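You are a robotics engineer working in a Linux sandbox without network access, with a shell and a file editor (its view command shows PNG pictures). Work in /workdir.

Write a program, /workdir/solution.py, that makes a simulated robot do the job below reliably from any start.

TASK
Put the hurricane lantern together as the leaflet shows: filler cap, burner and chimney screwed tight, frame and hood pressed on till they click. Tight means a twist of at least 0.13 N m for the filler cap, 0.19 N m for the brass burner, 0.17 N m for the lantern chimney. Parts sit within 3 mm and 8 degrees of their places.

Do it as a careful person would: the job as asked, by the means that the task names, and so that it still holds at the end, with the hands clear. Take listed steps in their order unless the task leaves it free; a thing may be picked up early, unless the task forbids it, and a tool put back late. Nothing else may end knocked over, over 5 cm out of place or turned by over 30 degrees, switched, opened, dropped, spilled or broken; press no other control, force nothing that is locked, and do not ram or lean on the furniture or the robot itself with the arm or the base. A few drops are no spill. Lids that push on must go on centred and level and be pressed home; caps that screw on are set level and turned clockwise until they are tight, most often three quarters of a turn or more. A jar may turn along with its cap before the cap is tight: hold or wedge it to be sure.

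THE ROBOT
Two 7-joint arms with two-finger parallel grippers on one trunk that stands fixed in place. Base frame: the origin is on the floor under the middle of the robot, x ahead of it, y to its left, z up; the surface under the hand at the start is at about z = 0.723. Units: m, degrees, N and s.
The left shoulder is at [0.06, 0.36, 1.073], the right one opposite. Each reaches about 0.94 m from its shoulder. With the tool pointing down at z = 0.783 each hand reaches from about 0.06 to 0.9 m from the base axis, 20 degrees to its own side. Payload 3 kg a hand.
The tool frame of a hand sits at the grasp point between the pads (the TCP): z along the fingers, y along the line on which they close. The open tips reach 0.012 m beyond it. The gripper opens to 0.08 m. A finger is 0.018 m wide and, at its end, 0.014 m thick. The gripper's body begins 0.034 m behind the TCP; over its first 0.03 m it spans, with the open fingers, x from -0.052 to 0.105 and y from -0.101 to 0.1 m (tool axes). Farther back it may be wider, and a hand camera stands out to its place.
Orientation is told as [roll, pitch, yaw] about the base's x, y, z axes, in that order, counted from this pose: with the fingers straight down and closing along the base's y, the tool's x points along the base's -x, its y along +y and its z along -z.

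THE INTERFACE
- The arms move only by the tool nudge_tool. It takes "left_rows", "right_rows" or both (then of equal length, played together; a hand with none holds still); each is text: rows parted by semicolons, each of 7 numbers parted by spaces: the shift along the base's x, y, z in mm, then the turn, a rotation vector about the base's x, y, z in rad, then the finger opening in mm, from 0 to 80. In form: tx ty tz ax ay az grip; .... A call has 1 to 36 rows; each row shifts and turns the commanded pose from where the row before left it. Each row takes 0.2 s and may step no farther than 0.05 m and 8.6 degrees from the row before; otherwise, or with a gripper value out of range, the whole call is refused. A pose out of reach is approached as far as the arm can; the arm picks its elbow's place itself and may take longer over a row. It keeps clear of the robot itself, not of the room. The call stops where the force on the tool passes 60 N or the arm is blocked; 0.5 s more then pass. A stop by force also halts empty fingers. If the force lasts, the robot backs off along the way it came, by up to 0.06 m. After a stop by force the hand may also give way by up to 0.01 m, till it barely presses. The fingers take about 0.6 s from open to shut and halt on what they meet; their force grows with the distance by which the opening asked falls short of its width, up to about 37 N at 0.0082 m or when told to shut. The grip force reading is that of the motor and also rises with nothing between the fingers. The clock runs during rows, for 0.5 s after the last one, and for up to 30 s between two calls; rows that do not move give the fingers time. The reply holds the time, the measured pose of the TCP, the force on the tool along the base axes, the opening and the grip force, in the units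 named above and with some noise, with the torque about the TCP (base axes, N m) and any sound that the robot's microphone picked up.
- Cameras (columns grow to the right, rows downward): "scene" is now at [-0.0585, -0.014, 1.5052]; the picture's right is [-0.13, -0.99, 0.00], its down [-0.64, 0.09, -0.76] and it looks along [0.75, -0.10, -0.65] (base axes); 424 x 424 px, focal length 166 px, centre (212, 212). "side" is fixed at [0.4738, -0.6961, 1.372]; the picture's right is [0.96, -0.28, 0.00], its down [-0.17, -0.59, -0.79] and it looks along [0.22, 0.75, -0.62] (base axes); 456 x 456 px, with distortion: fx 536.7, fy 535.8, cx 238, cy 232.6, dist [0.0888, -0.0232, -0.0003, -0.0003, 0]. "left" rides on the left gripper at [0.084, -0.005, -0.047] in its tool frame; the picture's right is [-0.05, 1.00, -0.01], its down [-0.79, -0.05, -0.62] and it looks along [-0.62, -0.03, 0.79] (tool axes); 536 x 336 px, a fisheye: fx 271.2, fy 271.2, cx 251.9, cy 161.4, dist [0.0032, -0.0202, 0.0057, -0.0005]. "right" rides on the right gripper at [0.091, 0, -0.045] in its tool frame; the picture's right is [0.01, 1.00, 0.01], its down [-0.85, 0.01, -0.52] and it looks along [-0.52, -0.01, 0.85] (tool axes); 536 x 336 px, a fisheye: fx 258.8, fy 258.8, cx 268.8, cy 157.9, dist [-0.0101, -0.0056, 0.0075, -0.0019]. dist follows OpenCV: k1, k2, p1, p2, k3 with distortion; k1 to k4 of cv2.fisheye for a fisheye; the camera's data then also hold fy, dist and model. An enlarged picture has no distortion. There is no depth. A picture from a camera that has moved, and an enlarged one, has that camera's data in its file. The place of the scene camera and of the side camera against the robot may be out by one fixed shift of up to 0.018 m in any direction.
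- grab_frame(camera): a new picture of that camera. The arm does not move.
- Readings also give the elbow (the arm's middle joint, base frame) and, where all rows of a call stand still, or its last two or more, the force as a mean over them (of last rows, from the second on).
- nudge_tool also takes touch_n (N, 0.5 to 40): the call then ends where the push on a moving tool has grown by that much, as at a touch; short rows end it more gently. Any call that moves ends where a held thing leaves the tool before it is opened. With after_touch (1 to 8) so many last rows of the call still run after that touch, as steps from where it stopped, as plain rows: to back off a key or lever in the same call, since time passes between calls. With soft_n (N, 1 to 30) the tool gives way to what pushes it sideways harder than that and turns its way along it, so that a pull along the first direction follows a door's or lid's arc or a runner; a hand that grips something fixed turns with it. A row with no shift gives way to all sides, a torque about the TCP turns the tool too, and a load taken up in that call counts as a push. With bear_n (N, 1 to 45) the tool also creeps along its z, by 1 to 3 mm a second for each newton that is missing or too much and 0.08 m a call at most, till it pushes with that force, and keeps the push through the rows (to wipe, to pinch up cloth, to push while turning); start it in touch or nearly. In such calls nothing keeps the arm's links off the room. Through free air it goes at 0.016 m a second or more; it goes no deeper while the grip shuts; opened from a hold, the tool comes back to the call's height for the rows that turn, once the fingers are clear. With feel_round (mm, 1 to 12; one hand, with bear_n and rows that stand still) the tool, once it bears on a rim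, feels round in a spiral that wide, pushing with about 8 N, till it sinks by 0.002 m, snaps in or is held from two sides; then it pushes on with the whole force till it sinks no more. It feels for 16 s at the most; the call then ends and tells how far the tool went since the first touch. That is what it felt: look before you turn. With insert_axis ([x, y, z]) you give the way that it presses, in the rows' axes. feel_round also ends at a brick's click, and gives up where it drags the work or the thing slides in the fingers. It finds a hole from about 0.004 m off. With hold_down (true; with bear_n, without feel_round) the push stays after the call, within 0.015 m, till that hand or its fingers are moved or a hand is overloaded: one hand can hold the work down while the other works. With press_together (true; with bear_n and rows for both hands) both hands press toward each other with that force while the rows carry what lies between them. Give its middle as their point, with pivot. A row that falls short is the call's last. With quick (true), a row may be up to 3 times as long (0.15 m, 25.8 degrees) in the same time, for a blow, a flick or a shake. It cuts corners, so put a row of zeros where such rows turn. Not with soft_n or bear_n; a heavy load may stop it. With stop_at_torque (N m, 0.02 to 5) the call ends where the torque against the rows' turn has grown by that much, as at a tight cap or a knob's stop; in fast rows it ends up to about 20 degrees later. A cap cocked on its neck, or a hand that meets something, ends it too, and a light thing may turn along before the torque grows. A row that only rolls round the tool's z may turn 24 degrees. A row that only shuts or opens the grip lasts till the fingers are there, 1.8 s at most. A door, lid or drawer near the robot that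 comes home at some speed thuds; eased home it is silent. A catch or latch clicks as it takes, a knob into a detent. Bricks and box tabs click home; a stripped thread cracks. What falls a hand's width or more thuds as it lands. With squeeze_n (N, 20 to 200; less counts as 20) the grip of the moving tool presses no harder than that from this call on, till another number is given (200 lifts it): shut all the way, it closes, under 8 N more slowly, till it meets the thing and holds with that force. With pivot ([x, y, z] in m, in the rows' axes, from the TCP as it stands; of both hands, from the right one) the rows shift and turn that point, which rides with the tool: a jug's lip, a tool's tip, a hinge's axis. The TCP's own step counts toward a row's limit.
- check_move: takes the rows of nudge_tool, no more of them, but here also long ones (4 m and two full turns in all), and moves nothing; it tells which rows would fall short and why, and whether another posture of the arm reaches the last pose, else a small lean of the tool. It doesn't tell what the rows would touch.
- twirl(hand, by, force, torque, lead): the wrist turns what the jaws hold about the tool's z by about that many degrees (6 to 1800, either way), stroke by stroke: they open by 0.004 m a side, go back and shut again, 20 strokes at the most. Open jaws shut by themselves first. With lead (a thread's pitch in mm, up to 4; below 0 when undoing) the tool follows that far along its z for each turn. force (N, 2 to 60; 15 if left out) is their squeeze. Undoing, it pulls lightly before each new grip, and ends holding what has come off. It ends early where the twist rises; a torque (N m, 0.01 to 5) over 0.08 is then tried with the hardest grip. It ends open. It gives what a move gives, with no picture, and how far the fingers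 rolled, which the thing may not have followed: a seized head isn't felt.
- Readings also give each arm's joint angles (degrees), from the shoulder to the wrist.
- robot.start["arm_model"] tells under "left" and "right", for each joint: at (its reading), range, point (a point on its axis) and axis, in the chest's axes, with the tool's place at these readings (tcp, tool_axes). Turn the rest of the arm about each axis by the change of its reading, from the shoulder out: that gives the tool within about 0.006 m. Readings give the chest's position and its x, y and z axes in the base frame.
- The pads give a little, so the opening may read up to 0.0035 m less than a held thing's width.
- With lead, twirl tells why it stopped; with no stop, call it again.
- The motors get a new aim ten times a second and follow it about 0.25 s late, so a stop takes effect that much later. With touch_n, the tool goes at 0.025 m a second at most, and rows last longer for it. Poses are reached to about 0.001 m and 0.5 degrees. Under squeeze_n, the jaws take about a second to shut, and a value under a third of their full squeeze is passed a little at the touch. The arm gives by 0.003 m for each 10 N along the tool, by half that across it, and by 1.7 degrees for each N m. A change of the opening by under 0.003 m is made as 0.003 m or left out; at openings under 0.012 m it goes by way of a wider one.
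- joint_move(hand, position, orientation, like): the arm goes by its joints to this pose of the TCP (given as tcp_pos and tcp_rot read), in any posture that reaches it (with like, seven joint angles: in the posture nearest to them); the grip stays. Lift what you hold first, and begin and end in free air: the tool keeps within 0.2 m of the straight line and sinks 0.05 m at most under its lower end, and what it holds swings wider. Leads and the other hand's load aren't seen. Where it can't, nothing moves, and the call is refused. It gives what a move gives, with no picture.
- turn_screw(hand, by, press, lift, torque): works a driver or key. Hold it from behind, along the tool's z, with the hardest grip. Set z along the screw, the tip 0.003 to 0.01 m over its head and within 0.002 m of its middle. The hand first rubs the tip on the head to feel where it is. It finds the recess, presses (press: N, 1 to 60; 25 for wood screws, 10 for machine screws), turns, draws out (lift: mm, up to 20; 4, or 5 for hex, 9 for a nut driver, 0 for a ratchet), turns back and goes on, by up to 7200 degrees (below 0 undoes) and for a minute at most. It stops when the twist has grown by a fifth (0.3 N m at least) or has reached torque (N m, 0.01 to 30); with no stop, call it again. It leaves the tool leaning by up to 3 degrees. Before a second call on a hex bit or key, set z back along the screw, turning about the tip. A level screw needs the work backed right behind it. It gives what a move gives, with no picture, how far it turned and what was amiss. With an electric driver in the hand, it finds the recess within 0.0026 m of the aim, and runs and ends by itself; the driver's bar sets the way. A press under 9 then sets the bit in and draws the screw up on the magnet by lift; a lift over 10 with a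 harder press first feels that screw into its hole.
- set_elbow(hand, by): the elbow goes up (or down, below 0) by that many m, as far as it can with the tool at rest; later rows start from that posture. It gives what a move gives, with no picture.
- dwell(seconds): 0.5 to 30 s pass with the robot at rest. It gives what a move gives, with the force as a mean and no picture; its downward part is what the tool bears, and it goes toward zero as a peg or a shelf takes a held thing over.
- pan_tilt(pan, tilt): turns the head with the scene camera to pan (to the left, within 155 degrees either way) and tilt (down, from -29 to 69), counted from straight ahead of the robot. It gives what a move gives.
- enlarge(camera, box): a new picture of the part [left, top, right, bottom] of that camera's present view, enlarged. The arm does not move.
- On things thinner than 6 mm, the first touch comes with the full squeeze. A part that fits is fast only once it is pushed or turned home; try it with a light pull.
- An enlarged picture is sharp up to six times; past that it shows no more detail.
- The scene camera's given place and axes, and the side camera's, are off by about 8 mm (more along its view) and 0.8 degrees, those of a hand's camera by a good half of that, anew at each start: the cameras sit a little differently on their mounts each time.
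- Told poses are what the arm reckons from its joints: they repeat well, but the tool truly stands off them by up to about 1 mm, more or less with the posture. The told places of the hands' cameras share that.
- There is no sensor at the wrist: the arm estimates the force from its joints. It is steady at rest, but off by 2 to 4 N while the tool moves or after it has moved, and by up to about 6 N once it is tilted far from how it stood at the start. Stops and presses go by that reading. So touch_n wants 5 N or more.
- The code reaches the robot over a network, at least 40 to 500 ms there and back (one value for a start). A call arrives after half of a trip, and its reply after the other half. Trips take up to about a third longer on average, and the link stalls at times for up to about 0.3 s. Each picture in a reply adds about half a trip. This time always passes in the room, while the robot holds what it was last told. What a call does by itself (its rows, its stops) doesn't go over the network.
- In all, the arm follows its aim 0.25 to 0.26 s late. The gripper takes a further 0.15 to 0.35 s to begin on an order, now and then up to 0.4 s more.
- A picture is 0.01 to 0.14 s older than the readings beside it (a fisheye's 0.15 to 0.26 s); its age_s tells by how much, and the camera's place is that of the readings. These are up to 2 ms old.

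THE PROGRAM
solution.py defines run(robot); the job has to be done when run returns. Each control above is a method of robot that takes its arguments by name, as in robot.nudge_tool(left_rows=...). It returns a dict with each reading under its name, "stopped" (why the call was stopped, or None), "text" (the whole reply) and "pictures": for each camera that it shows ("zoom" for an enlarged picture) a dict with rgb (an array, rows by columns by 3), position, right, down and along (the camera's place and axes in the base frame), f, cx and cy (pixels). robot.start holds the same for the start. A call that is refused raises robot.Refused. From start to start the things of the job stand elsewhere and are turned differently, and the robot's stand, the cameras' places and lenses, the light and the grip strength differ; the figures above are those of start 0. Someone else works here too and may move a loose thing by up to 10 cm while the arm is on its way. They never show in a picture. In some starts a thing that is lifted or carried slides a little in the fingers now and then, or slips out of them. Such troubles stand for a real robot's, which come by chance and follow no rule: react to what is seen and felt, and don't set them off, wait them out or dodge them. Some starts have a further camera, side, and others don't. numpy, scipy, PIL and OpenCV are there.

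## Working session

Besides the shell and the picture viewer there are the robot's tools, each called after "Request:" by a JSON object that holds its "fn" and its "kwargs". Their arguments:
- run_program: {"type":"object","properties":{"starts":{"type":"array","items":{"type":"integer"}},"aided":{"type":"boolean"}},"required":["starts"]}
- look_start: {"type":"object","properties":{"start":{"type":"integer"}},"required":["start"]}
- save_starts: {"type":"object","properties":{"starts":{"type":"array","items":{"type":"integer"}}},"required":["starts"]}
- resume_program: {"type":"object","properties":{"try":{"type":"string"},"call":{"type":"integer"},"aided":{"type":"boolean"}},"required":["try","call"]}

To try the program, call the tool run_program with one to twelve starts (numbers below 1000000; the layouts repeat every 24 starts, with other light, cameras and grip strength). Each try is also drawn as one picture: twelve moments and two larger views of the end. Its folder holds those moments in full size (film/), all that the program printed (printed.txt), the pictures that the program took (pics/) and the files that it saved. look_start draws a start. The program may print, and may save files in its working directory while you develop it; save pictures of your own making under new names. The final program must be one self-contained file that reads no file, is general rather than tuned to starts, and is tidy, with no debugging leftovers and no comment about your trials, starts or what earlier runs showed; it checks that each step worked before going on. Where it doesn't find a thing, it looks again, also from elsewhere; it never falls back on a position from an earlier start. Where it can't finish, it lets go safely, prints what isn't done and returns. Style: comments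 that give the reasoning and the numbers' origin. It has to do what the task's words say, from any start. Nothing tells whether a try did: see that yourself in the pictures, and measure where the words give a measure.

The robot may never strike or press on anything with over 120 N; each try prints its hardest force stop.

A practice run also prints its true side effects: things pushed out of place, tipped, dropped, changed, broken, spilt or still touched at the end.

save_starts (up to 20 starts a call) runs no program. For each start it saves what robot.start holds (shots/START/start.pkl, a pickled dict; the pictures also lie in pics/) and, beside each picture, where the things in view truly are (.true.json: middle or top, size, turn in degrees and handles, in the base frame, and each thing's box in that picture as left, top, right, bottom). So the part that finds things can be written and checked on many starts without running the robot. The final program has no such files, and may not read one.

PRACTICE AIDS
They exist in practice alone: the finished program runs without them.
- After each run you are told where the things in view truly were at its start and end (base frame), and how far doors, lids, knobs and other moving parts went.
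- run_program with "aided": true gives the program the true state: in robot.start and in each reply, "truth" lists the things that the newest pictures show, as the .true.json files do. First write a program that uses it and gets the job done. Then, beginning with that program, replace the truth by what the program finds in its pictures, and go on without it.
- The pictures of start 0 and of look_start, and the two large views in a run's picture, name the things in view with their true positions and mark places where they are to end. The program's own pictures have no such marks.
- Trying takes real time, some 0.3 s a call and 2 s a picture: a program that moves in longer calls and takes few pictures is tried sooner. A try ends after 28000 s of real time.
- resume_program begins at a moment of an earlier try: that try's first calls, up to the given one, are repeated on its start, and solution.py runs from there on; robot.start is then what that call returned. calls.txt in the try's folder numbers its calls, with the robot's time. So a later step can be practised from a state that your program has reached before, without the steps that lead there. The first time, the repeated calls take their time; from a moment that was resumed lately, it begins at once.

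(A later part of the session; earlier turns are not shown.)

```bash
cd /workdir && cat src/a_geometry.py src/c_parts.py src/h_job.py
```

```text
import collections
import contextlib
import copy
import functools
import itertools
import re

import cv2
import numpy as np
from scipy.spatial import cKDTree
from scipy.spatial.transform import Rotation

# --------------------------------------------------------------------------------------
# Geometry. Lengths are in mm and angles in degrees, except where the robot is called.
# --------------------------------------------------------------------------------------

X, Y, Z = np.eye(3)
DOWN = np.diag([-1.0, 1.0, -1.0])  # the tool's axes at roll = pitch = yaw = 0


def unit(v):
    return v / (np.linalg.norm(v, axis=-1, keepdims=True) + 1e-12)


def rot(vector):
    return Rotation.from_rotvec(vector).as_matrix()


def rotvec(matrix):
    return Rotation.from_matrix(matrix).as_rotvec()


def about(axis, angle):
    return rot(np.asarray(axis, float) * np.radians(angle))


def angle_between(a, b):
    return float(np.degrees(np.arctan2(np.linalg.norm(np.cross(a, b)), np.dot(a, b))))


def swing(a, b):
    """The smallest rotation that takes direction a to direction b."""
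    axis = np.cross(a, b)
    if np.linalg.norm(axis) < 1e-9:
        axis = np.cross(a, X if abs(unit(a)[0]) < 0.9 else Y)
    return about(unit(axis), angle_between(a, b))


def heading(v):
    return float(np.degrees(np.arctan2(v[1], v[0])))


def wrap(angle):
    return (angle + 180.0) % 360.0 - 180.0


def tool_axes(yaw, lean=0.0):
    """Fingers down, then leaned about their closing line away from the hand's camera."""
    return about(Z, yaw) @ about(Y, -lean) @ DOWN


class Pose:
    """A rigid placement: origin p, axes in the columns of R."""

    def __init__(self, p=(0, 0, 0), R=np.eye(3)):
        self.p = np.array(p, float)
        self.R = np.array(R, float)

    def __matmul__(self, other):
        return Pose(self.p + self.R @ other.p, self.R @ other.R)

    def __call__(self, points):
        return np.asarray(points) @ self.R.T + self.p

    def local(self, points):
        return (np.asarray(points) - self.p) @ self.R

    def inverse(self):
        return Pose(-self.p @ self.R, self.R.T)

    def moved(self, shift):
        return Pose(self.p + shift, self.R)

    def turned(self, R, centre):
        return Pose(centre + R @ (self.p - centre), R @ self.R)

    def toward(self, other, share):
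        return Pose(self.p + share * (other.p - self.p),
                    rot(share * rotvec(other.R @ self.R.T)) @ self.R)

    def gap(self, other):
        """Distance and angle to another pose."""
        return (float(np.linalg.norm(other.p - self.p)),
                float(np.degrees(np.linalg.norm(rotvec(other.R @ self.R.T)))))

    @property
    def axis(self):
        return self.R[:, 2]

    @property
    def tilt(self):
        return angle_between(self.axis, Z)
# --------------------------------------------------------------------------------------
# The lantern's parts, measured in close-ups of a lantern whose tank is 118 mm across.
# All parts of one lantern share one scale, which is measured on the tank.
# --------------------------------------------------------------------------------------

SOCKET_X = 48.9  # the frame's two sockets lie on the tank's x axis,
FILLER_Y = -41.2  # the filler neck on its y axis
BOARD_THICKNESS = 6.5
TIP = 12.0  # the fingertips reach so far beyond the TCP


def bore(radius, depth):
    """The start of a profile whose foot is hollow."""
    return [(0, depth, 0), (radius, depth, 0), (radius, 0, 1)]


def frame_leg(side):
    path = [(SOCKET_X, 14.5), (SOCKET_X, 23.1), (55.5, 38.2), (55.5, 84.1), (45.0, 103.0), (30.0, 103.4)]
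    pin = Lathe("blue", [(0, 0, 0), (3.5, 0, 1), (4.3, 1.2, 0), (4.3, 14.5, 0)], Pose(side * SOCKET_X * X))
    return [pin] + tube("blue", 4.7, [(side * x, 0, z) for x, z in path])


SHAPES = {
    "tank": Shape([
        Lathe("blue", [(0, 0, 0), (59.6, 0, 1), (59.6, 2, 0), (57.4, 6, 0), (57.4, 28.9, 0), (58.9, 29.7, 1),
                       (57.0, 31.9, 1), (0, 31.9, 0)]),
        Lathe("brass", [(9.7, 31.9, 1), (9.7, 43.9, 1), (6.7, 43.9, 1), (6.7, 31.9, 0)]),
        Lathe("brass", [(6.3, 31.9, 1), (6.3, 39.5, 0), (5.5, 40.7, 0), (4.6, 40.7, 1), (0, 40.7, 0)],
              Pose(FILLER_Y * Y)),
        *(Lathe("blue", [(7.7, 31.9, 1), (7.7, 45.8, 1), (4.9, 45.6, 1), (4.9, 31.9, 0)], Pose(side * SOCKET_X * X))
          for side in (1, -1))], is_round=False),
    "cap": Shape([Lathe("brass", [*bore(7.4, 9), (10.9, 0, 1), (10.9, 11.4, 0), (9.8, 14.1, 1), (0, 14.1, 0)])]),
    "burner": Shape([Lathe("brass", [*bore(10.7, 12), (16.5, 0, 1), (16.4, 17.8, 1), (7.4, 18.3, 1), (7.4, 30.0, 1),
                                     (4.3, 29.7, 1), (4.3, 15, 0)])]),
    "wick": Shape([
        Lathe("steel", [(0, 0, 0), (3.0, 0, 0), (3.7, 2, 0), (3.7, 35.2, 0)]),
        Lathe("brass", [(3.7, 35.2, 0), (6.4, 35.2, 1), (6.4, 45.9, 1), (3.4, 45.9, 1)]),
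        Lathe("dark", [(3.4, 45.9, 0), (3.4, 50.0, 0), (2.3, 51.6, 0), (0, 51.6, 0)])]),
    "cone": Shape([Lathe("steel", [*bore(18.4, 30), (23.9, 0, 1), (23.9, 24.6, 1), (19.7, 24.6, 1), (19.7, 31.8, 0),
                                   (17.7, 40.8, 0), (11.0, 48.6, 1), (8.5, 48.6, 1)]),
                   Lathe("dark", [(8.5, 48.6, 0), (0, 48.6, 0)])]),
    "plate": Shape([Lathe("blue", [(20.3, 0, 1), (41.4, 0, 1), (41.4, 8.6, 1), (39.6, 8.6, 1), (39.6, 2.4, 1),
                                   (25.0, 2.4, 1), (25.0, 8.6, 1), (23.1, 8.6, 1), (23.1, 2.4, 1), (20.3, 2.4, 1),
                                   (20.3, 0, 0)])]),
    "globe": Shape([Lathe("clear", [(28.7, 0, 1), (28.7, 6.5, 0), (32.3, 15.0, 0), (33.9, 21.7, 0), (34.7, 28.0, 0),
                                    (33.0, 40.8, 0), (24.7, 64.0, 0), (24.7, 72.4, 1), (22.2, 72.4, 1)])]),
    "guard": Shape([ring("steel", 36.6, 38.7, 0, 2.2), ring("steel", 36.6, 38.7, 45.3, 47.5)]),
    "frame": Shape([
        Lathe("blue", [(26.0, 95.6, 1), (29.3, 95.6, 1), (29.3, 108.8, 1), (18.1, 108.8, 0)]),
        Lathe("brass", [(18.1, 108.8, 1), (18.1, 116.3, 1), (15.0, 116.3, 1), (15.0, 103.8, 0)]),
        *frame_leg(1), *frame_leg(-1)], is_round=False),
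    "chimney": Shape([Lathe("blue", [*bore(19.1, 20), (23.3, 0, 1), (23.3, 21.9, 0), (22.2, 24.6, 1), (6.6, 24.7, 1)]),
                      Lathe("steel", [(6.6, 24.7, 0), (6.6, 30.6, 0), (5.6, 32.2, 1), (0, 32.2, 0)])]),
    "hood": Shape([Lathe("blue", [*bore(7.0, 8), (27.7, 0, 1), (27.7, 3.8, 1), (10.1, 14.3, 0), (4.7, 14.3, 1)]),
                   Lathe("brass", [(4.7, 14.3, 0), (4.7, 21.0, 0), (9.5, 21.0, 1), (9.5, 26.7, 0), (7.4, 28.7, 0),
                                   (0, 28.7, 0)])]),
}


class Grip:
    """Where the fingers hold a part by its top end: how far down the pads may come over its foot, how wide
    it is there, and how far that is from its axis (the plate and the guard are wider than the jaws open).
    short: how much sooner than with its highest grip the fingers then meet what it goes on
    spare: how much wider than it the jaws open
    feel:  how much deeper the fingers go, to feel for what it stands on
    shy:   how much less far across it they come, to keep off what it lies on
    """
    LEANS = (0, 10, 20, 30, 40, 50, 60, 72, 85, -15, -30, -45, -60, -72)
    PIVOT = Y  # the tool's axis that lies square to the part's

    def __init__(self, scale, height, width, off_axis=0.0, short=0.0, spare=15, feel=0, shy=0, leans=None):
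        self.height, self.width, self.off_axis, self.short = scale * np.array([height, width, off_axis, short])
        self.opening, self.feel, self.shy, self.leans = min(self.width + spare, 80), feel, shy, leans or self.LEANS

    def grasp(self, azimuth, lean):
        """The tool's pose in the part's own axes. The more the fingers lean, the nearer the pads'
        low corner comes to the line of contact, so that the pads still cover it."""
        R = tool_axes(azimuth, lean)
        ahead = about(Z, azimuth) @ X * (1 if lean >= 0 else -1)
        corner = self.height * Z + ahead * (np.interp(abs(lean), [0, 20, 45, 90], [-9, -3, 0, 4.5]) - self.shy)
        return Pose(corner - R @ [9 if lean >= 0 else -9, -self.off_axis, TIP], R)


class BodyGrip(Grip):
    """For a fallen part, from its side or its foot: its thickest place lies up to 4 mm inside the fingertips."""
    LEANS = (*range(-170, -60, 10), *range(70, 190, 10))

    def grasp(self, azimuth, lean):
        R = tool_axes(azimuth, lean)
        return Pose(self.height * Z - R @ [0, -self.off_axis, TIP - min(4, self.width / 4)], R)


class EndGrip(Grip):
    """For a fallen part, from end to end. The fingertips come as near to its axis as off_axis."""
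    LEANS, PIVOT = (90, -90), X

    def grasp(self, azimuth, lean):
        R = about(Z, azimuth) @ about(X, lean) @ DOWN
        return Pose(self.height * Z - R @ [0, 0, TIP + self.off_axis], R)


def levelled(pose):
    """A round part's pose with its x axis level, so that one of its grasps is level too."""
    return Pose(pose.p, about(Z, heading(pose.axis) + 90) @ about(X, pose.tilt) if pose.tilt > 0.1 else np.eye(3))


class Part(Thing):
    """A part and how it is handled.
    heights: of its foot over the tank's foot as it meets its mate, as far as the hand can lower
             it, and at home
    grips:   to put it on with, the better one first; spare_grips are for picking it up after a fall
    rests:   the tilts at which its outline lets it lie steady
    twist:   what the task calls tight (N m); turn_grip is the grip for that
    """

    def __init__(self, scale, name, heights, grips, spare_grips=(), rests=(0,), twist=0, turn_grip=None, clicks=False):
        super().__init__(SHAPES[name].scaled(scale))
        self.name, self.rests, self.twist, self.clicks = name, rests, twist, clicks
        self.entry, self.lowered, home = scale * np.array(heights)
        self.seat = Pose([0, scale * FILLER_Y * (name == "cap"), home])
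        self.grips, self.spare_grips, self.turn_grip = grips, spare_grips, turn_grip or grips[0]
        self.off_axis = grips[0].off_axis > 0
        self.azimuths = np.array([90, 270]) if name == "frame" else np.arange(0, 360, 15)
        self.squeeze = 20 if name == "globe" else 200  # the gentlest grip for glass
        # The share of its edges that shows in a good picture: less of glass and of thin wire.
        self.clarity = {"globe": 0.35, "guard": 0.5, "plate": 0.55}.get(name, 0.65)
        self.handled = False  # it has been in the hand
        self.mistaken = []  # where something else was taken for it

    @property
    def fallen(self):
        """It could stand, but does not."""
        return self.rests[0] == 0 and self.pose.tilt > 40

    @property
    def usable_grips(self):
        """From above, no finger gets into a ring that has fallen on its side."""
        if self.pose.tilt < 40:
            return self.grips
        return [*self.spare_grips, *([] if self.off_axis else self.grips)]

    def rest_from(self, tilt):
        """The rest that it topples to. Its balance is a guess, so this errs toward the worse; but the guard is squat."""
        return min(self.rests, key=lambda rest: abs(rest - tilt - (-5 if self.name == "guard" else 14)))

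    def settled(self, pose, ground):
        R = about(unit(np.cross(Z, pose.axis)), self.rest_from(pose.tilt) - pose.tilt) @ pose.R
        settled = Pose([*pose(self.shape.middle)[:2], ground] + self.shape.rest(R), R)
        return levelled(settled) if self.shape.is_round else settled

    def flipped(self, pose):
        return pose.turned(about(pose.R[:, 0], 180), pose(self.shape.middle))


def make_parts(scale):
    """In the leaflet's order."""
    part, grip = (functools.partial(kind, scale) for kind in (Part, Grip))
    body, ends = (functools.partial(kind, scale, spare=9) for kind in (BodyGrip, EndGrip))
    return [
        part("tank", (0, 0, 0), [grip(33.9, 19.4)]),
        part("cap", (40.7, 35.5, 32.0), [grip(6.0, 21.8)], [body(3.5, 21.8), ends(7.0, 14.1, -4.0)], (0, 88, 180),
             twist=0.13),
        part("burner", (43.9, 38.2, 32.4), [grip(19.8, 14.8)], [body(8.0, 33.0), ends(15.0, 30.0, -10.0)],
             (0, 90, 128, 180), twist=0.19, turn_grip=grip(8.0, 33.0)),
        part("wick", (62.4, 27.2, 27.2),
             [grip(37.2, 12.8), grip(27.0, 12.8, short=6.0, spare=9, shy=6.5, leans=(45, 55, -45, -55)),
              grip(22.0, 12.8, short=17.2)],
             [body(40.5, 12.8), body(10.0, 7.4), ends(25.8, 51.6, -2.0)], (86,)),
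        part("cone", (79.0, 32.0, 32.0), [grip(16.0, 47.8)], [body(12.0, 47.8)], (0, 92, 180)),
        # The plate's hole leaves a finger little room, and only 2 mm of its rims stand over its stand's peg.
        part("plate", (80.6, 76.5, 56.6),
             [grip(6.3, 18.3, 32.2, spare=10, feel=4, leans=(0,)), grip(3.6, 18.3, 32.2, short=2.7, spare=10)],
             [body(-2.0, 22.0, 30.3)], (0, 180)),
        part("globe", (65.2, 59.3, 59.3), [grip(65.0, 49.4)], [body(28.0, 69.4)], (0, 103, 180)),
        part("guard", (131.7, 93.0, 59.3), [grip(41.0, 3.3, 37.7)], [ends(23.8, 47.5, 29.0)], (0, 90)),
        part("frame", (45.8, 33.3, 32.0), [grip(110.0, 36.2)], [body(65.0, 9.4, 55.5)], (74,), clicks=True),
        part("chimney", (148.3, 145.5, 141.0), [grip(12.0, 46.6)], [body(9.0, 46.6)], (0, 90, 155, 180), twist=0.17),
        part("hood", (173.2, 167.2, 165.8), [grip(18.0, 19.0)], [body(1.9, 55.4)], (0, 128, 180), clicks=True),
    ]


def make_board(scale):
    """The felt board's wooden rim, and the stands that are fixed on it."""
    corners = np.array([(1, 1, 0), (1, -1, 0), (-1, -1, 0), (-1, 1, 0), (1, 1, 0)])
    lines = [corners[k:k + 2] * half for k in range(4) for half in ((138, 333, 0), (132, 327, 0))]
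    stands = [ring("wood", 1, radius, 0, height, Pose([x, y, 0]))
              for x, y, radius, height in ((-80, 257, 7, 37), (-78, -160, 9, 16), (-78, -258, 9, 16), (49, 267, 27, 14))]
    return Shape([Lines(scale * np.array(lines))], is_round=False), Shape(stands).scaled(scale)
# --------------------------------------------------------------------------------------
# The job: each part in the leaflet's order is put on, made fast and checked.
# --------------------------------------------------------------------------------------

STROKE = 106  # degrees that the fingers can turn round the burner without meeting the filler cap
PITCH = 2.0
ATTEMPTS = 6


class Job(Fitter):
    def __init__(self, robot):
        super().__init__(robot)
        self.placed = []  # each part that is on, with the lantern's shape and stray before it
        self.mishaps = collections.Counter()

    def upright_tool(self, part, height, turn=0.0):
        """Fingertips at this height on the part's axis, closing along the line of the sockets."""
        yaw, bearing = heading(self.lantern.pose.R[:, 1]), self.arm.bearing(self.lantern.pose.p)
        return Pose(self.seat(part, height + TIP).p, tool_axes(bearing + wrap(2 * (yaw - bearing)) / 2 + turn))

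    def screw(self, part):
        """Turns the part clockwise, stroke by stroke, till it bears more than the twist asked for.
        The hand bears down meanwhile, so that the felt holds the tank. That slips at 0.015 to 0.02 N m
        for each newton, which also spares the thread; but from 23 N on the pads may slide down."""
        self.take_over(self.nearer_arm(self.lantern.middle), part)
        arm, push, margin, gave = self.arm, 19, 0.11, False
        lowest = self.upright_tool(part, part.seat.p[2] + 2.5).p[2]
        for stroke in range(50):  # the longest thread takes 13 full ones
            foot = max(part.seat.p[2], part.lowered - stroke * PITCH * STROKE / 360)
            start = self.upright_tool(part, foot + part.turn_grip.height, STROKE / 2)
            arm.opening = part.turn_grip.width + 10
            if gave or not stroke:
                self.travel(start.moved(25 * Z))
            arm.move(start @ Pose(R=about(Z, arm.rolled(start))), start, turn=22, jaws=0, squeeze_n=200)
            if abs(arm.width + 0.7 - part.turn_grip.width) > 2.8:
                raise Trouble("it is not on its neck")
            unloaded, untwisted, borne = arm.force, arm.twist, 0
            while borne < 3:  # in a short, slow roll the torque reading seldom wanders by over 0.1 N m
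                arm.press(push, unloaded)
                if not arm.roll(8, 1.6, stop_at_torque=part.twist + margin):
                    break
                borne += 1
            tight, grown = borne == 3, max(arm.twist - untwisted, 0)
            if not (borne or gave or grown > 0.1):  # in a whole stroke it wanders more, so this stop proves nothing
                arm.roll(STROKE - arm.rolled(start), 9, stop_at_torque=0.21 - grown / 2)
            rubbed = arm.pose.p[2] < lowest  # fingertips that have slid onto the lantern feign a tight thread
            arm.ease(jaws=part.turn_grip.width + 10)
            swung = self.follow_swing(Thing(part.shape, self.seat(part, foot))) > 3
            gave = rubbed or swung
            if tight or gave:
                arm.shift(25 * Z, step=8)
            if tight and not rubbed:
                return
            if rubbed:
                push = max(push - 4, 11)
            elif swung:
                push, margin = min(push + 3, 34), max(margin - 0.02, 0.04)
            if gave:
                self.measure_lantern(part)
        raise Trouble("it does not get tight")

    def follow_swing(self, turned):
        """Finds how far the lantern has gone round, clockwise, with a part that was turned on it."""
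        view = self.arm.look(self.lantern.middle, 90).past(turned)
        before = self.lantern.pose
        swung = [before.turned(about(Z, -turn), turned.pose.p) for turn in range(-9, STROKE + 9, 3)]
        self.lantern.pose = likeliest(self.lantern.shape, [view], swung)
        self.follow_lantern([view], shift=(3, 3, FIXED))
        return wrap(heading(before.R[:, 0]) - heading(self.lantern.pose.R[:, 0]))

    def press_home(self, part):
        """Presses on the part's top with the fingertips, ever harder, till it has clicked."""
        self.take_over(self.nearer_arm(self.lantern.middle), part)
        arm = self.arm
        arm.opening = 20 if part.name == "frame" else 0  # on both sides of the collar, or on the knob
        start = self.upright_tool(part, part.lowered + part.shape.height + 5)
        self.travel(start.moved(10 * Z))
        arm.move(start)
        unloaded = arm.force
        if not arm.shift(-15 * Z, step=2, touch_n=TOUCH):
            raise Trouble("it is not on its seat")
        for push in range(12, 53, 8):  # a push fit takes 42 N at the most
            if not self.link.clicks:
                arm.press(push, unloaded, rounds=2)
        arm.move(arm.pose, start.moved(15 * Z))
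        if not self.link.clicks:
            raise Trouble("it does not click")

    def coax(self, part):
        """The plate and the guard fall the last of their way, out of the fingers' reach, and may catch
        on one side. That side is pushed: the plate's down, the guard's inward, off the plate's rim."""
        self.take_over(self.nearer_arm(self.lantern.middle), part)
        arm, inward = self.arm, unit(part.pose.axis * [1, 1, 0])
        edge = part.pose(2 * part.shape.middle) - part.shape.radius * swing(Z, part.pose.axis) @ inward
        if part.name == "guard":  # it drops in after 3 mm, and would meet the globe after 8
            first, last = edge - 13 * inward - 6 * Z, edge - 3.8 * inward - 6 * Z
        else:
            first, last = edge + 3 * inward + 5 * Z, np.r_[(edge + 3 * inward)[:2], self.seat(part, 0).p[2]]
            last[2] += part.seat.p[2] + part.shape.height
        tools = [Pose(first - TIP * R[:, 2], R) for turn in (0, 180) for lean in (0, 8)
                 for R in [tool_axes(heading(inward) + turn, lean)]]
        arm.opening = 0
        self.travel(tools[np.argmin(self.relief(part).costs(arm, tools, 0) + awkwardness(arm, tools))])
        arm.shift(last - first, step=1, touch_n=TOUCH)
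        arm.shift(first - last, step=2)

    def inspect(self, part, leeway=2.0):
        """Looks for the part on the lantern, from two sides. Tells whether it is "home" (or no more than
        leeway over it), "askew" or "missing"."""
        views = [view.past(*self.standing(part)) for view in self.measure_lantern(part)]
        home = self.lantern.pose @ part.seat
        found = max((fit(part.shape, views, home.moved(high * Z), tilt=3) for high in (0, 5, 12)),
                    key=lambda found: found.support)
        if found.support < 0.55 * part.clarity:
            return "missing"
        part.pose = found.pose
        *aside, high = found.pose(2 * part.shape.middle) - home(2 * part.shape.middle)  # its top shows best
        return "home" if high < leeway and np.hypot(*aside) < 2.7 and found.pose.tilt < 5 else "askew"

    def add(self, part):
        """Puts a part on, unless an earlier attempt has done so, makes it fast and checks that it is home."""
        to_go = part.lowered - part.seat.p[2] if part.twist or part.clicks else 0
        state = self.inspect(part, 2.0 + to_go) if part.handled else "missing"
        if state == "missing" or (state == "askew" and not part.off_axis):
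            self.link.clicks = 0
            self.put_on(part)
        if part.twist:
            self.screw(part)
        if part.clicks and not self.link.clicks:
            self.press_home(part)
        state = self.inspect(part)
        for _ in range(4):
            if state == "askew" and part.off_axis:
                self.coax(part)
                state = self.inspect(part)
        if state != "home":
            raise Trouble(f"it is {state}")
        self.adopt(part)

    def adopt(self, part):
        """From now on the part counts as part of the lantern."""
        lantern = self.lantern
        self.placed.append((part, lantern.shape, self.stray))
        lantern.shape = lantern.shape.joined(part.shape, part.seat, firmly=part.twist or part.clicks)
        self.loose.remove(part)
        self.stray = lantern.pose.local(part.middle) * [1, 1, 0] * (part.name in ("cone", "plate", "globe"))
        if part.name == "cap":  # it leaves no room for a finger on its side of the neck
            lantern.azimuths = lantern.azimuths[abs(wrap(2 * lantern.azimuths)) > 60]
        if part.name == "burner":  # it covers the neck, so the tank is now carried by its tube
            lantern.grips = [Grip(1.0, part.seat.p[2] + part.grips[0].height, part.grips[0].width)]
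        if part.name == "cone":
            lantern.grips = []

    def recheck(self):
        """Till the frame is on, a mishap may knock off the guard, the globe or the plate. Each proves those under it."""
        while self.placed and self.placed[-1][0].name in ("guard", "globe", "plate"):
            part, self.lantern.shape, self.stray = self.placed.pop()
            self.loose.insert(0, part)
            if self.inspect(part) == "home":
                return self.adopt(part)

    def advance(self):
        """The next step. The tank may have swung round with the cap or the burner."""
        if self.loose[0].name in ("cap", "burner", "wick") and not self.loose[0].handled:
            self.move_tank()
        self.add(self.loose[0])

    def persist(self, name):
        """Tries the next step till it works. After a mishap: let go, and look the table over afresh."""
        for attempt in range(ATTEMPTS - self.mishaps[name]):
            try:
                if attempt:
                    self.let_go()
                if not self.board:
                    self.set_up(SURVEYS[attempt % 2])
                elif attempt:
                    views = self.survey(SURVEYS[(attempt - 1) % 2])
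                    self.recheck()
                    self.find_parts(views)
                return self.advance()
            except Trouble as trouble:
                self.mishaps[name] += 1
                print(f"{self.load.name if self.load else name}: {trouble}")
        raise Trouble(name)

    def assemble(self):
        while self.loose:
            self.persist(self.loose[0].name)


def run(robot):
    job = Job(robot)
    try:
        job.assemble()
        print("The lantern is together.")
    except Trouble:
        print("Not put on:", ", ".join(part.name for part in job.loose))
    for _ in range(3):
        try:
            job.let_go()
            return job.park(job.arm)
        except Trouble as trouble:
            print(f"drawing the hands back: {trouble}")
```

```bash
cd /workdir && cat src/g_handling.py
```

```text
# --------------------------------------------------------------------------------------
# Handling: choosing a grasp, picking a part up and lowering it into its seat.
# --------------------------------------------------------------------------------------

TOUCH = 6  # N, just over what the force reading wanders by on the move
# Where to try again if a part stops on a rim. The seats leave 0.5 to 1.4 mm of play.
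HOPS = [0 * X] + [radius * about(Z, turn) @ X for radius, turns in (
    (0.9, (0, 180, 60, 240, 120, 300)), (1.7, (0, 180, 35, 215, 145, 325, 90, 270))) for turn in turns]


# An arm, its grip, the tool's pose in the part's axes, and where the part goes: to its seat, or aside.
Plan = collections.namedtuple("Plan", "cost arm grip grasp goal aside")
BLOCKED = 100  # the cost of a hand that would stand 4 mm deep in something
HARD = 70  # more than the longest way to right a part costs


def cheapest(plans):
    return min(plans, key=lambda plan: plan.cost)


@contextlib.contextmanager
def supposing(thing, pose):
    """For planning: as if a thing stood at that pose, or (None) were not there."""
    thing.pose, pose = pose, thing.pose
    yield
    thing.pose = pose


def gaps(spots, points):
    """How far each spot is from the nearest of the points, seen from above; more than 120 mm makes no odds."""
    return np.minimum(cKDTree(points[:, :2]).query(spots[:, :2], distance_upper_bound=120)[0], 120)


def awkwardness(arm, tools):
    """Other things being equal, the fingers point down and the camera is on the robot's side."""
    return [angle_between(tool.axis, -Z) / 60 + (wrap(heading(tool.R[:, 1]) - 90 - arm.bearing(tool.p)) / 130) ** 2
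            for tool in tools]


class Fitter(Bench):
    def __init__(self, robot):
        super().__init__(robot)
        self.spot = None  # where the lantern is to be built
        self.origin = self.grip = None  # where the part in the hand was taken from, and how
        self.stray = 0 * X  # how far off the lantern's axis the next part's mate has come to rest

    # ---- planning

    def grasp_costs(self, arm, part, grip, pose):
        """The tool poses of a grip on a part that stands so, and their costs by azimuth and lean."""
        tools = [pose @ grip.grasp(*way) for way in itertools.product(part.azimuths, grip.leans)]
        costs = self.relief(part).costs(arm, tools, grip.opening) + awkwardness(arm, tools)
        return tools, costs.reshape(len(part.azimuths), -1)

    def plan(self, part, goal, arms):
        """The arm and the grasp that suit both where a part is and where it is to go, and the goal
        turned about its axis as suits them. Only for the tank does that turn matter."""
        turns, plans = wrap(part.azimuths - part.azimuths[:, None]), []
        for arm, (rank, grip) in itertools.product(arms, enumerate(part.grips)):
            taking, leaving = (self.grasp_costs(arm, part, grip, pose)[1]
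                               for pose in (part.pose, goal.moved(grip.short * Z)))
            costs = taking[:, None] + leaving + abs(turns[..., None]) / 25 * (part is self.lantern)
            take, leave, lean = np.unravel_index(costs.argmin(), costs.shape)
            plans.append(Plan(costs.min() + 8 * rank + 0.3 * (arm is not self.arm), arm, grip,
                              grip.grasp(part.azimuths[take], grip.leans[lean]),
                              goal @ Pose(R=about(Z, turns[take, leave])), aside=False))
        return cheapest(plans)

    def free_spots(self, part):
        """A few spots apart on the felt, and how bad each is: cramped, or hard to reach from above."""
        spots = self.felt(part.shape.extent + 20)
        costs = 20 * ramp(gaps(spots, self.clutter(part)) - part.shape.extent, 60, 0) ** 2
        costs += (np.maximum(np.min([arm.distance(spots) for arm in self.arms], 0) - 700, 0) / 25) ** 2
        costs += 30 * (gaps(spots, part.middle[None]) < 60) * (not part.fallen)  # else it is moved for nothing
        for _ in range(6):
            spot = spots[costs.argmin()]
            yield spot, costs.min()
            costs = costs + BLOCKED * (gaps(spots, spot[None]) < 60)

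    def rightings(self, part, arms):
        """Ways to leave a part at the origin. The hand leans one way to take it and the other way to let it go,
        so that it then drops to the most upright rest that it can."""
        for arm, grip in itertools.product(arms, part.usable_grips):
            hand = hand_points(grip.opening)
            for lean, taking in zip(grip.leans, self.grasp_costs(arm, part, grip, part.pose)[1].T):
                grasp = grip.grasp(part.azimuths[taking.argmin()], lean)
                for end_lean in range(-60, 90, 5) if taking.min() < BLOCKED else ():
                    R = about(grip.PIVOT, end_lean) @ DOWN @ grasp.R.T
                    goal = Pose(part.shape.rest(R), R)
                    fall = max(0, 1 - (goal @ grasp)(hand)[:, 2].min())  # if the hand meets the felt first
                    rest = part.rest_from(goal.tilt)
                    wish = (rest - part.rests[0]) / 4 + abs(goal.tilt - rest) / 6 + (fall / 8) ** 2
                    yield Plan(taking.min() + wish, arm, grip, grasp, goal.moved(fall * Z), aside=True)

    def plan_aside(self, part, arms):
        """The best way to set a part down on free felt, for a better grasp or out of the way."""
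        places, cramped = zip(*((Pose(spot, about(Z, yaw)), cost)
                                for spot, cost in self.free_spots(part) for yaw in range(0, 360, 20)))
        relief, best = self.relief(part), Plan(BLOCKED, *[None] * 5)
        for way in sorted(self.rightings(part, arms), key=lambda way: way.cost):
            if way.cost + min(cramped) > best.cost - 2:
                break
            goals = [place @ way.goal for place in places]
            tools = [goal @ way.grasp for goal in goals]
            costs = way.cost + relief.costs(way.arm, tools, way.grip.opening) + awkwardness(way.arm, tools) + cramped
            for k in costs.argsort()[:12]:
                if costs[k] < best.cost - 2:
                    best = cheapest([best, way._replace(cost=costs[k] + self.sequel(part, goals[k]), goal=goals[k])])
        return best

    def sequel(self, part, goal):
        """How much worse than usual the next grasp will be, if a part is let go there."""
        with supposing(part, part.settled(goal, self.board.pose.p[2])):
            if part.fallen:
                cost = min(self.grasp_costs(arm, part, grip, part.pose)[1].min()
                           for arm in self.arms for grip in part.spare_grips[:1])
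            else:
                cost = self.plan_direct(part, self.arms).cost
        return np.clip(cost - 15, 0, 30)

    def plan_direct(self, part, arms):
        """Held by one side, a part is let go with a finger close to what it goes over: no fault of the grasp."""
        return self.plan(part, self.seat(part, part.entry if part.off_axis else part.lowered), arms)

    def next_plan(self, part, arms):
        """Straight to its seat, unless a part has fallen or cannot go there in any grasp that it now allows."""
        direct = self.plan_direct(part, arms)
        if direct.cost < BLOCKED / 2 and not part.fallen:
            return direct
        return cheapest([direct._replace(cost=max(direct.cost, HARD)), self.plan_aside(part, arms)])

    def gettable(self, part):
        return any(way.cost < HARD - 15 for way in self.rightings(part, self.arms))

    def obstacle(self, part):
        """The nearest thing that can be carried off and without which a hand could get at the part."""
        things = [thing for thing in self.standing(part) if thing is not self.stands and thing.grips]
        for thing in sorted(things, key=lambda thing: gaps(part.middle[None], thing.cloud)[0])[:3]:
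            with supposing(thing, None):
                if self.gettable(part):
                    return thing

    def plan_shove(self, part):
        """The arm, the pose of its shut fingers and the way to push a part to where a hand can get at it.
        Along its axis is best, since it does not roll then."""
        cloud, before, after = part.cloud, self.relief(), self.relief(part)
        level = max(cloud[:, 2].min() + 6, cloud[:, 2].max() - 38)  # low, but with the palm over the part
        ways = sorted((about(Z, turn) @ X for turn in range(0, 360, 20)),
                      key=lambda way: way[0] / 4 - abs(way @ part.pose.axis))
        for length, way, arm in itertools.product((40, 80, 120), ways, self.arms):
            if after.depths(np.linspace(cloud + 8 * way, cloud + length * way, 8))[0].max() > 3:
                continue
            tip = np.r_[(part.middle - (((part.middle - cloud) @ way).max() + 20) * way)[:2], level]
            stances = [DOWN, tool_axes(arm.bearing(tip), 42), *(tool_axes(yaw, 25) for yaw in range(-120, 121, 40))]
            tools = [Pose(tip - TIP * R[:, 2], R @ about(Z, turn)) for R in stances for turn in range(0, 360, 30)]
            costs = before.costs(arm, tools, 0) + awkwardness(arm, tools)
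            costs += after.costs(arm, [tool.moved((length + 8) * way) for tool in tools], 0)
            with supposing(part, part.pose.moved(length * way)):
                if costs.min() < 20 and self.gettable(part):
                    return arm, tools[costs.argmin()], length * way

    def seat(self, part, height):
        """Over the part's seat, with its foot at this height over the tank's."""
        return self.lantern.pose @ Pose([*part.seat.p[:2], height])

    def felt(self, margin):
        half = self.board.shape.cloud.max(0) - margin
        return self.board.pose(grid(np.arange(-half[0], half[0], 6), np.arange(-half[1], half[1], 6), [0]))

    def clutter(self, but):
        return np.vstack([thing.cloud for thing in self.standing(but)])

    def choose_spot(self):
        """Where to build: on the felt, near enough for one hand to work on it from straight above and for
        the other to reach it, and where the growing lantern bars the way to no part."""
        radius = self.lantern.shape.radius
        spots = self.felt(radius + 6)
        # With the fingers straight down, a hand reaches 790 mm from its shoulder.
        near, far = np.sort([arm.distance(spots) for arm in self.arms], 0)
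        costs = (np.maximum(near - 720, 0) / 25) ** 2 + (np.maximum(far - 760, 0) / 60) ** 2
        costs += 30 * ramp(gaps(spots, self.clutter(self.lantern)) - radius, 30, 0) ** 4
        top = self.lantern.shape.height
        for part in self.loose:
            options = []
            for arm, grip in itertools.product(self.arms, part.usable_grips) if part.pose else ():
                with supposing(self.lantern, None):
                    tools, own = self.grasp_costs(arm, part, grip, part.pose)
                best = own.argsort(None)[:25]
                tools = [tools[k] for k in best]
                bulks = arm.bulk(tools, arm.solve(tools)[0], hand_points(grip.opening))
                for cost, bulk in zip(own.flat[best], bulks):
                    if cost < min(own.min() + 10, HARD):
                        room = gaps(spots, bulk[bulk[:, 2] < spots[0, 2] + top + 8]) - radius
                        options.append(cost + 10 * ramp(room, 20, -20) ** 2 + 20 * part.handled * (room < 12))
            costs += np.min(options, 0) if options else 0
            top = max(top, part.seat.p[2] + part.shape.height)
        spot = spots[costs.argmin()]
        # The filler neck faces the robot, and the frame will stand across the way that the hands come.
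        return Pose(spot, about(Z, np.mean([arm.bearing(spot) for arm in self.arms]) - 90))

    # ---- picking up

    def pick(self, part, plan):
        if not plan.cost < BLOCKED:
            raise Trouble("no hand can get at it")
        arm, self.grip, grasp = plan.arm, plan.grip, plan.grasp
        arm.opening = self.grip.opening
        tool = part.pose @ grasp
        self.travel(tool.moved((part.cloud[:, 2].max() + TIP + 10 - tool.p[2]) * Z))
        # A last look: someone may have moved the part, and the arm's error differs with its posture.
        view = arm.look(part.middle, part.shape.extent + 12).past(*self.standing(part))
        found = fit(part.shape, [view], part.pose, shift=0.6, tilt=0.3)
        if found.support < (0.3 if part.propped else 0.5) * part.clarity or found.pose.gap(part.pose)[0] > 3:
            raise Trouble("it has been moved")
        part.pose, tool = found.pose, found.pose @ grasp
        arm.move(tool.moved((arm.aim.p[2] - tool.p[2]) * Z))
        tool = tool.moved(-self.grip.feel * Z)
        if arm.move(tool, step=4, touch_n=TOUCH):
            if arm.pose.p[2] > tool.p[2] + 7:
                raise Trouble("the fingers met something on the way down to it")
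            arm.shift(0.4 * Z)
        elif self.grip.feel:  # off its stand, the plate would show the finger its hole's edge
            arm.shift(1.2 * Z)
        arm.move(jaws=0, squeeze_n=part.squeeze)
        self.load, self.hold, self.origin = part, arm.pose.inverse() @ part.pose, part.pose
        self.hold.p[1] = grasp.inverse().p[1]  # the fingers centre it
        part.handled = True
        self.check_grip()
        arm.shift((8 if part is self.lantern else 20) * Z)
        self.check_hold()

    def check_grip(self):
        """The pads give, so the opening may read up to 3.5 mm under the part's width."""
        if not max(1, self.grip.width - 3.5) < self.arm.width < self.grip.width + 3:
            raise Trouble("it is not in the fingers as it should be")

    def check_hold(self):
        """Measures how the part sits in the fingers: much as it was taken, unless it has slid."""
        self.check_grip()
        arm, shape = self.arm, self.load.shape
        guess = arm.pose @ self.hold
        views = [arm.look(guess(shape.middle), shape.extent + 12)]
        firm = fit(shape, views, guess, shift=0.5, tilt=1.5)
        slid = fit(shape, views, guess, blurs=(6, *WIDE), shift=4, tilt=10)
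        self.hold = arm.pose.inverse() @ (slid if slid.support > 1.15 * firm.support else firm).pose

    @property
    def carried(self):
        return Thing(self.load.shape, self.arm.pose @ self.hold)

    # ---- putting down

    def release(self, way=25 * Z):
        self.load.pose = self.carried.pose
        self.arm.ease(jaws=max(self.grip.opening, self.arm.width + 8))
        self.load = None
        self.arm.shift(way, step=8)

    def set_down(self, pose):
        """The fingers then back out along their own line, in case the part has toppled against them."""
        self.travel(pose.moved(8 * Z) @ self.hold.inverse())
        self.arm.shift(-11 * Z, step=2, touch_n=TOUCH + 2)
        self.release(5 * Z - 30 * self.arm.pose.axis)

    def insert(self, part, R):
        """Lowers the part in the hand, turned so, till it is in its seat or can fall there."""
        arm, lowered = self.arm, part.lowered + self.grip.short

        def tool(height):
            return Pose(self.seat(part, height)(self.stray), R) @ self.hold.inverse()

        def lower(hop):
            self.check_hold()
            view = arm.look(self.seat(part, part.seat.p[2]).p, 80).past(self.carried)
            if len(Match(view, self.lantern.shape, self.lantern.pose, 1.0, 0).points) > 40:  # a level hand sees past it
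                self.follow_lantern([view], shift=0.7)
            arm.move(tool(part.entry + 3).moved(hop))
            way = part.entry + 3 - lowered + (0 if part.off_axis else 2.5)
            arm.shift(-way * Z, step=2, touch_n=TOUCH)
            return self.carried.pose.p[2] - self.seat(part, lowered).p[2]

        self.travel(tool(part.entry + 12))
        tried = []
        for hop in HOPS:
            tried.append(lower(hop))
            if tried[-1] < min(2.2, (part.entry - part.lowered) / 2):
                break
            arm.move(tool(part.entry + 4).moved(hop))
        else:
            if not (part.twist or part.off_axis):  # these may yet drop in as they are turned or let go
                raise Trouble("it does not go in")
            lower(HOPS[np.argmax(np.array(tried) < min(tried) + 1)])
        self.release()

    def move_tank(self):
        """Brings the tank to the spot to build on. From far off, a hand can only draw it nearer, and
        needs a second go to turn it."""
        self.spot = self.spot or self.choose_spot()
        tank, spot = self.lantern, self.spot
        for _ in range(4):
            distance, angle = tank.pose.gap(spot)
            if distance < 12 and angle < 18:
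                return
            self.take_over(self.plan(tank, spot, self.arms).arm)
            plan = self.plan(tank, spot, [self.arm])
            self.pick(tank, plan)
            self.set_down(plan.goal)
            tank.pose = plan.goal
            self.measure_lantern()
        raise Trouble("it does not stay where it is put")

    def take_over(self, arm, newest=None):
        """Each arm errs in its own way, so it measures the lantern for itself."""
        self.use(arm)
        if self.measured_by is not arm:
            self.measure_lantern(newest)

    def size_up(self, part, planner):
        """A plan that rests on a close look by the arm that is to carry it out."""
        plan = planner(part, self.arms)
        self.take_over(plan.arm if plan.cost < BLOCKED else self.nearer_arm(part.middle))
        self.locate(part)
        return planner(part, [self.arm])

    def put_aside(self, part, plan):
        self.pick(part, plan)
        self.set_down(plan.goal)
        part.pose = part.settled(plan.goal, self.board.pose.p[2])

    def clear_away(self, thing):
        if thing is self.lantern:
            self.spot = None
            self.move_tank()
        else:
            self.put_aside(thing, self.size_up(thing, self.plan_aside))

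    def shove(self, part, arm, tool, way):
        self.use(arm)
        arm.opening = 0
        self.travel(tool.moved(20 * Z))
        if not arm.move(tool, tool.moved(way + 8 * unit(way)), step=3, touch_n=TOUCH + 2):
            part.pose = part.pose.moved(way)
        arm.shift(20 * Z - 3 * unit(way))

    def put_on(self, part):
        if not part.pose:
            raise Trouble("it is nowhere to be seen")
        for other in self.loose[:0:-1]:  # whatever has fallen on the lantern comes off first
            if other.pose and np.hypot(*self.lantern.pose.local(other.middle)[:2]) < self.lantern.shape.radius:
                self.clear_away(other)
        for _ in range(6):  # from upside down, it takes two or three goes to right a part
            plan = self.size_up(part, self.next_plan)
            if plan.cost >= HARD and self.next_plan(part, self.arms).cost < plan.cost - 1:
                continue  # it is for the other arm
            hard = plan.cost >= HARD and not self.gettable(part)
            if hard and (push := self.plan_shove(part)):
                self.shove(part, *push)
            elif hard and (obstacle := self.obstacle(part)):
                self.clear_away(obstacle)
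            elif plan.aside:
                self.put_aside(part, plan)
            else:
                self.pick(part, plan)
                return self.insert(part, plan.goal.R)
        raise Trouble("it cannot be got into a good grasp")

    def let_go(self):
        """Puts back what is still in the hand, and draws the hand up."""
        arm = self.arm
        if self.load:
            arm.shift(10 * Z)
            if arm.width > 1:
                self.set_down(self.origin)
        self.load = None
        arm.ease(jaws=arm.width + 8)
        arm.shift(30 * Z)
```

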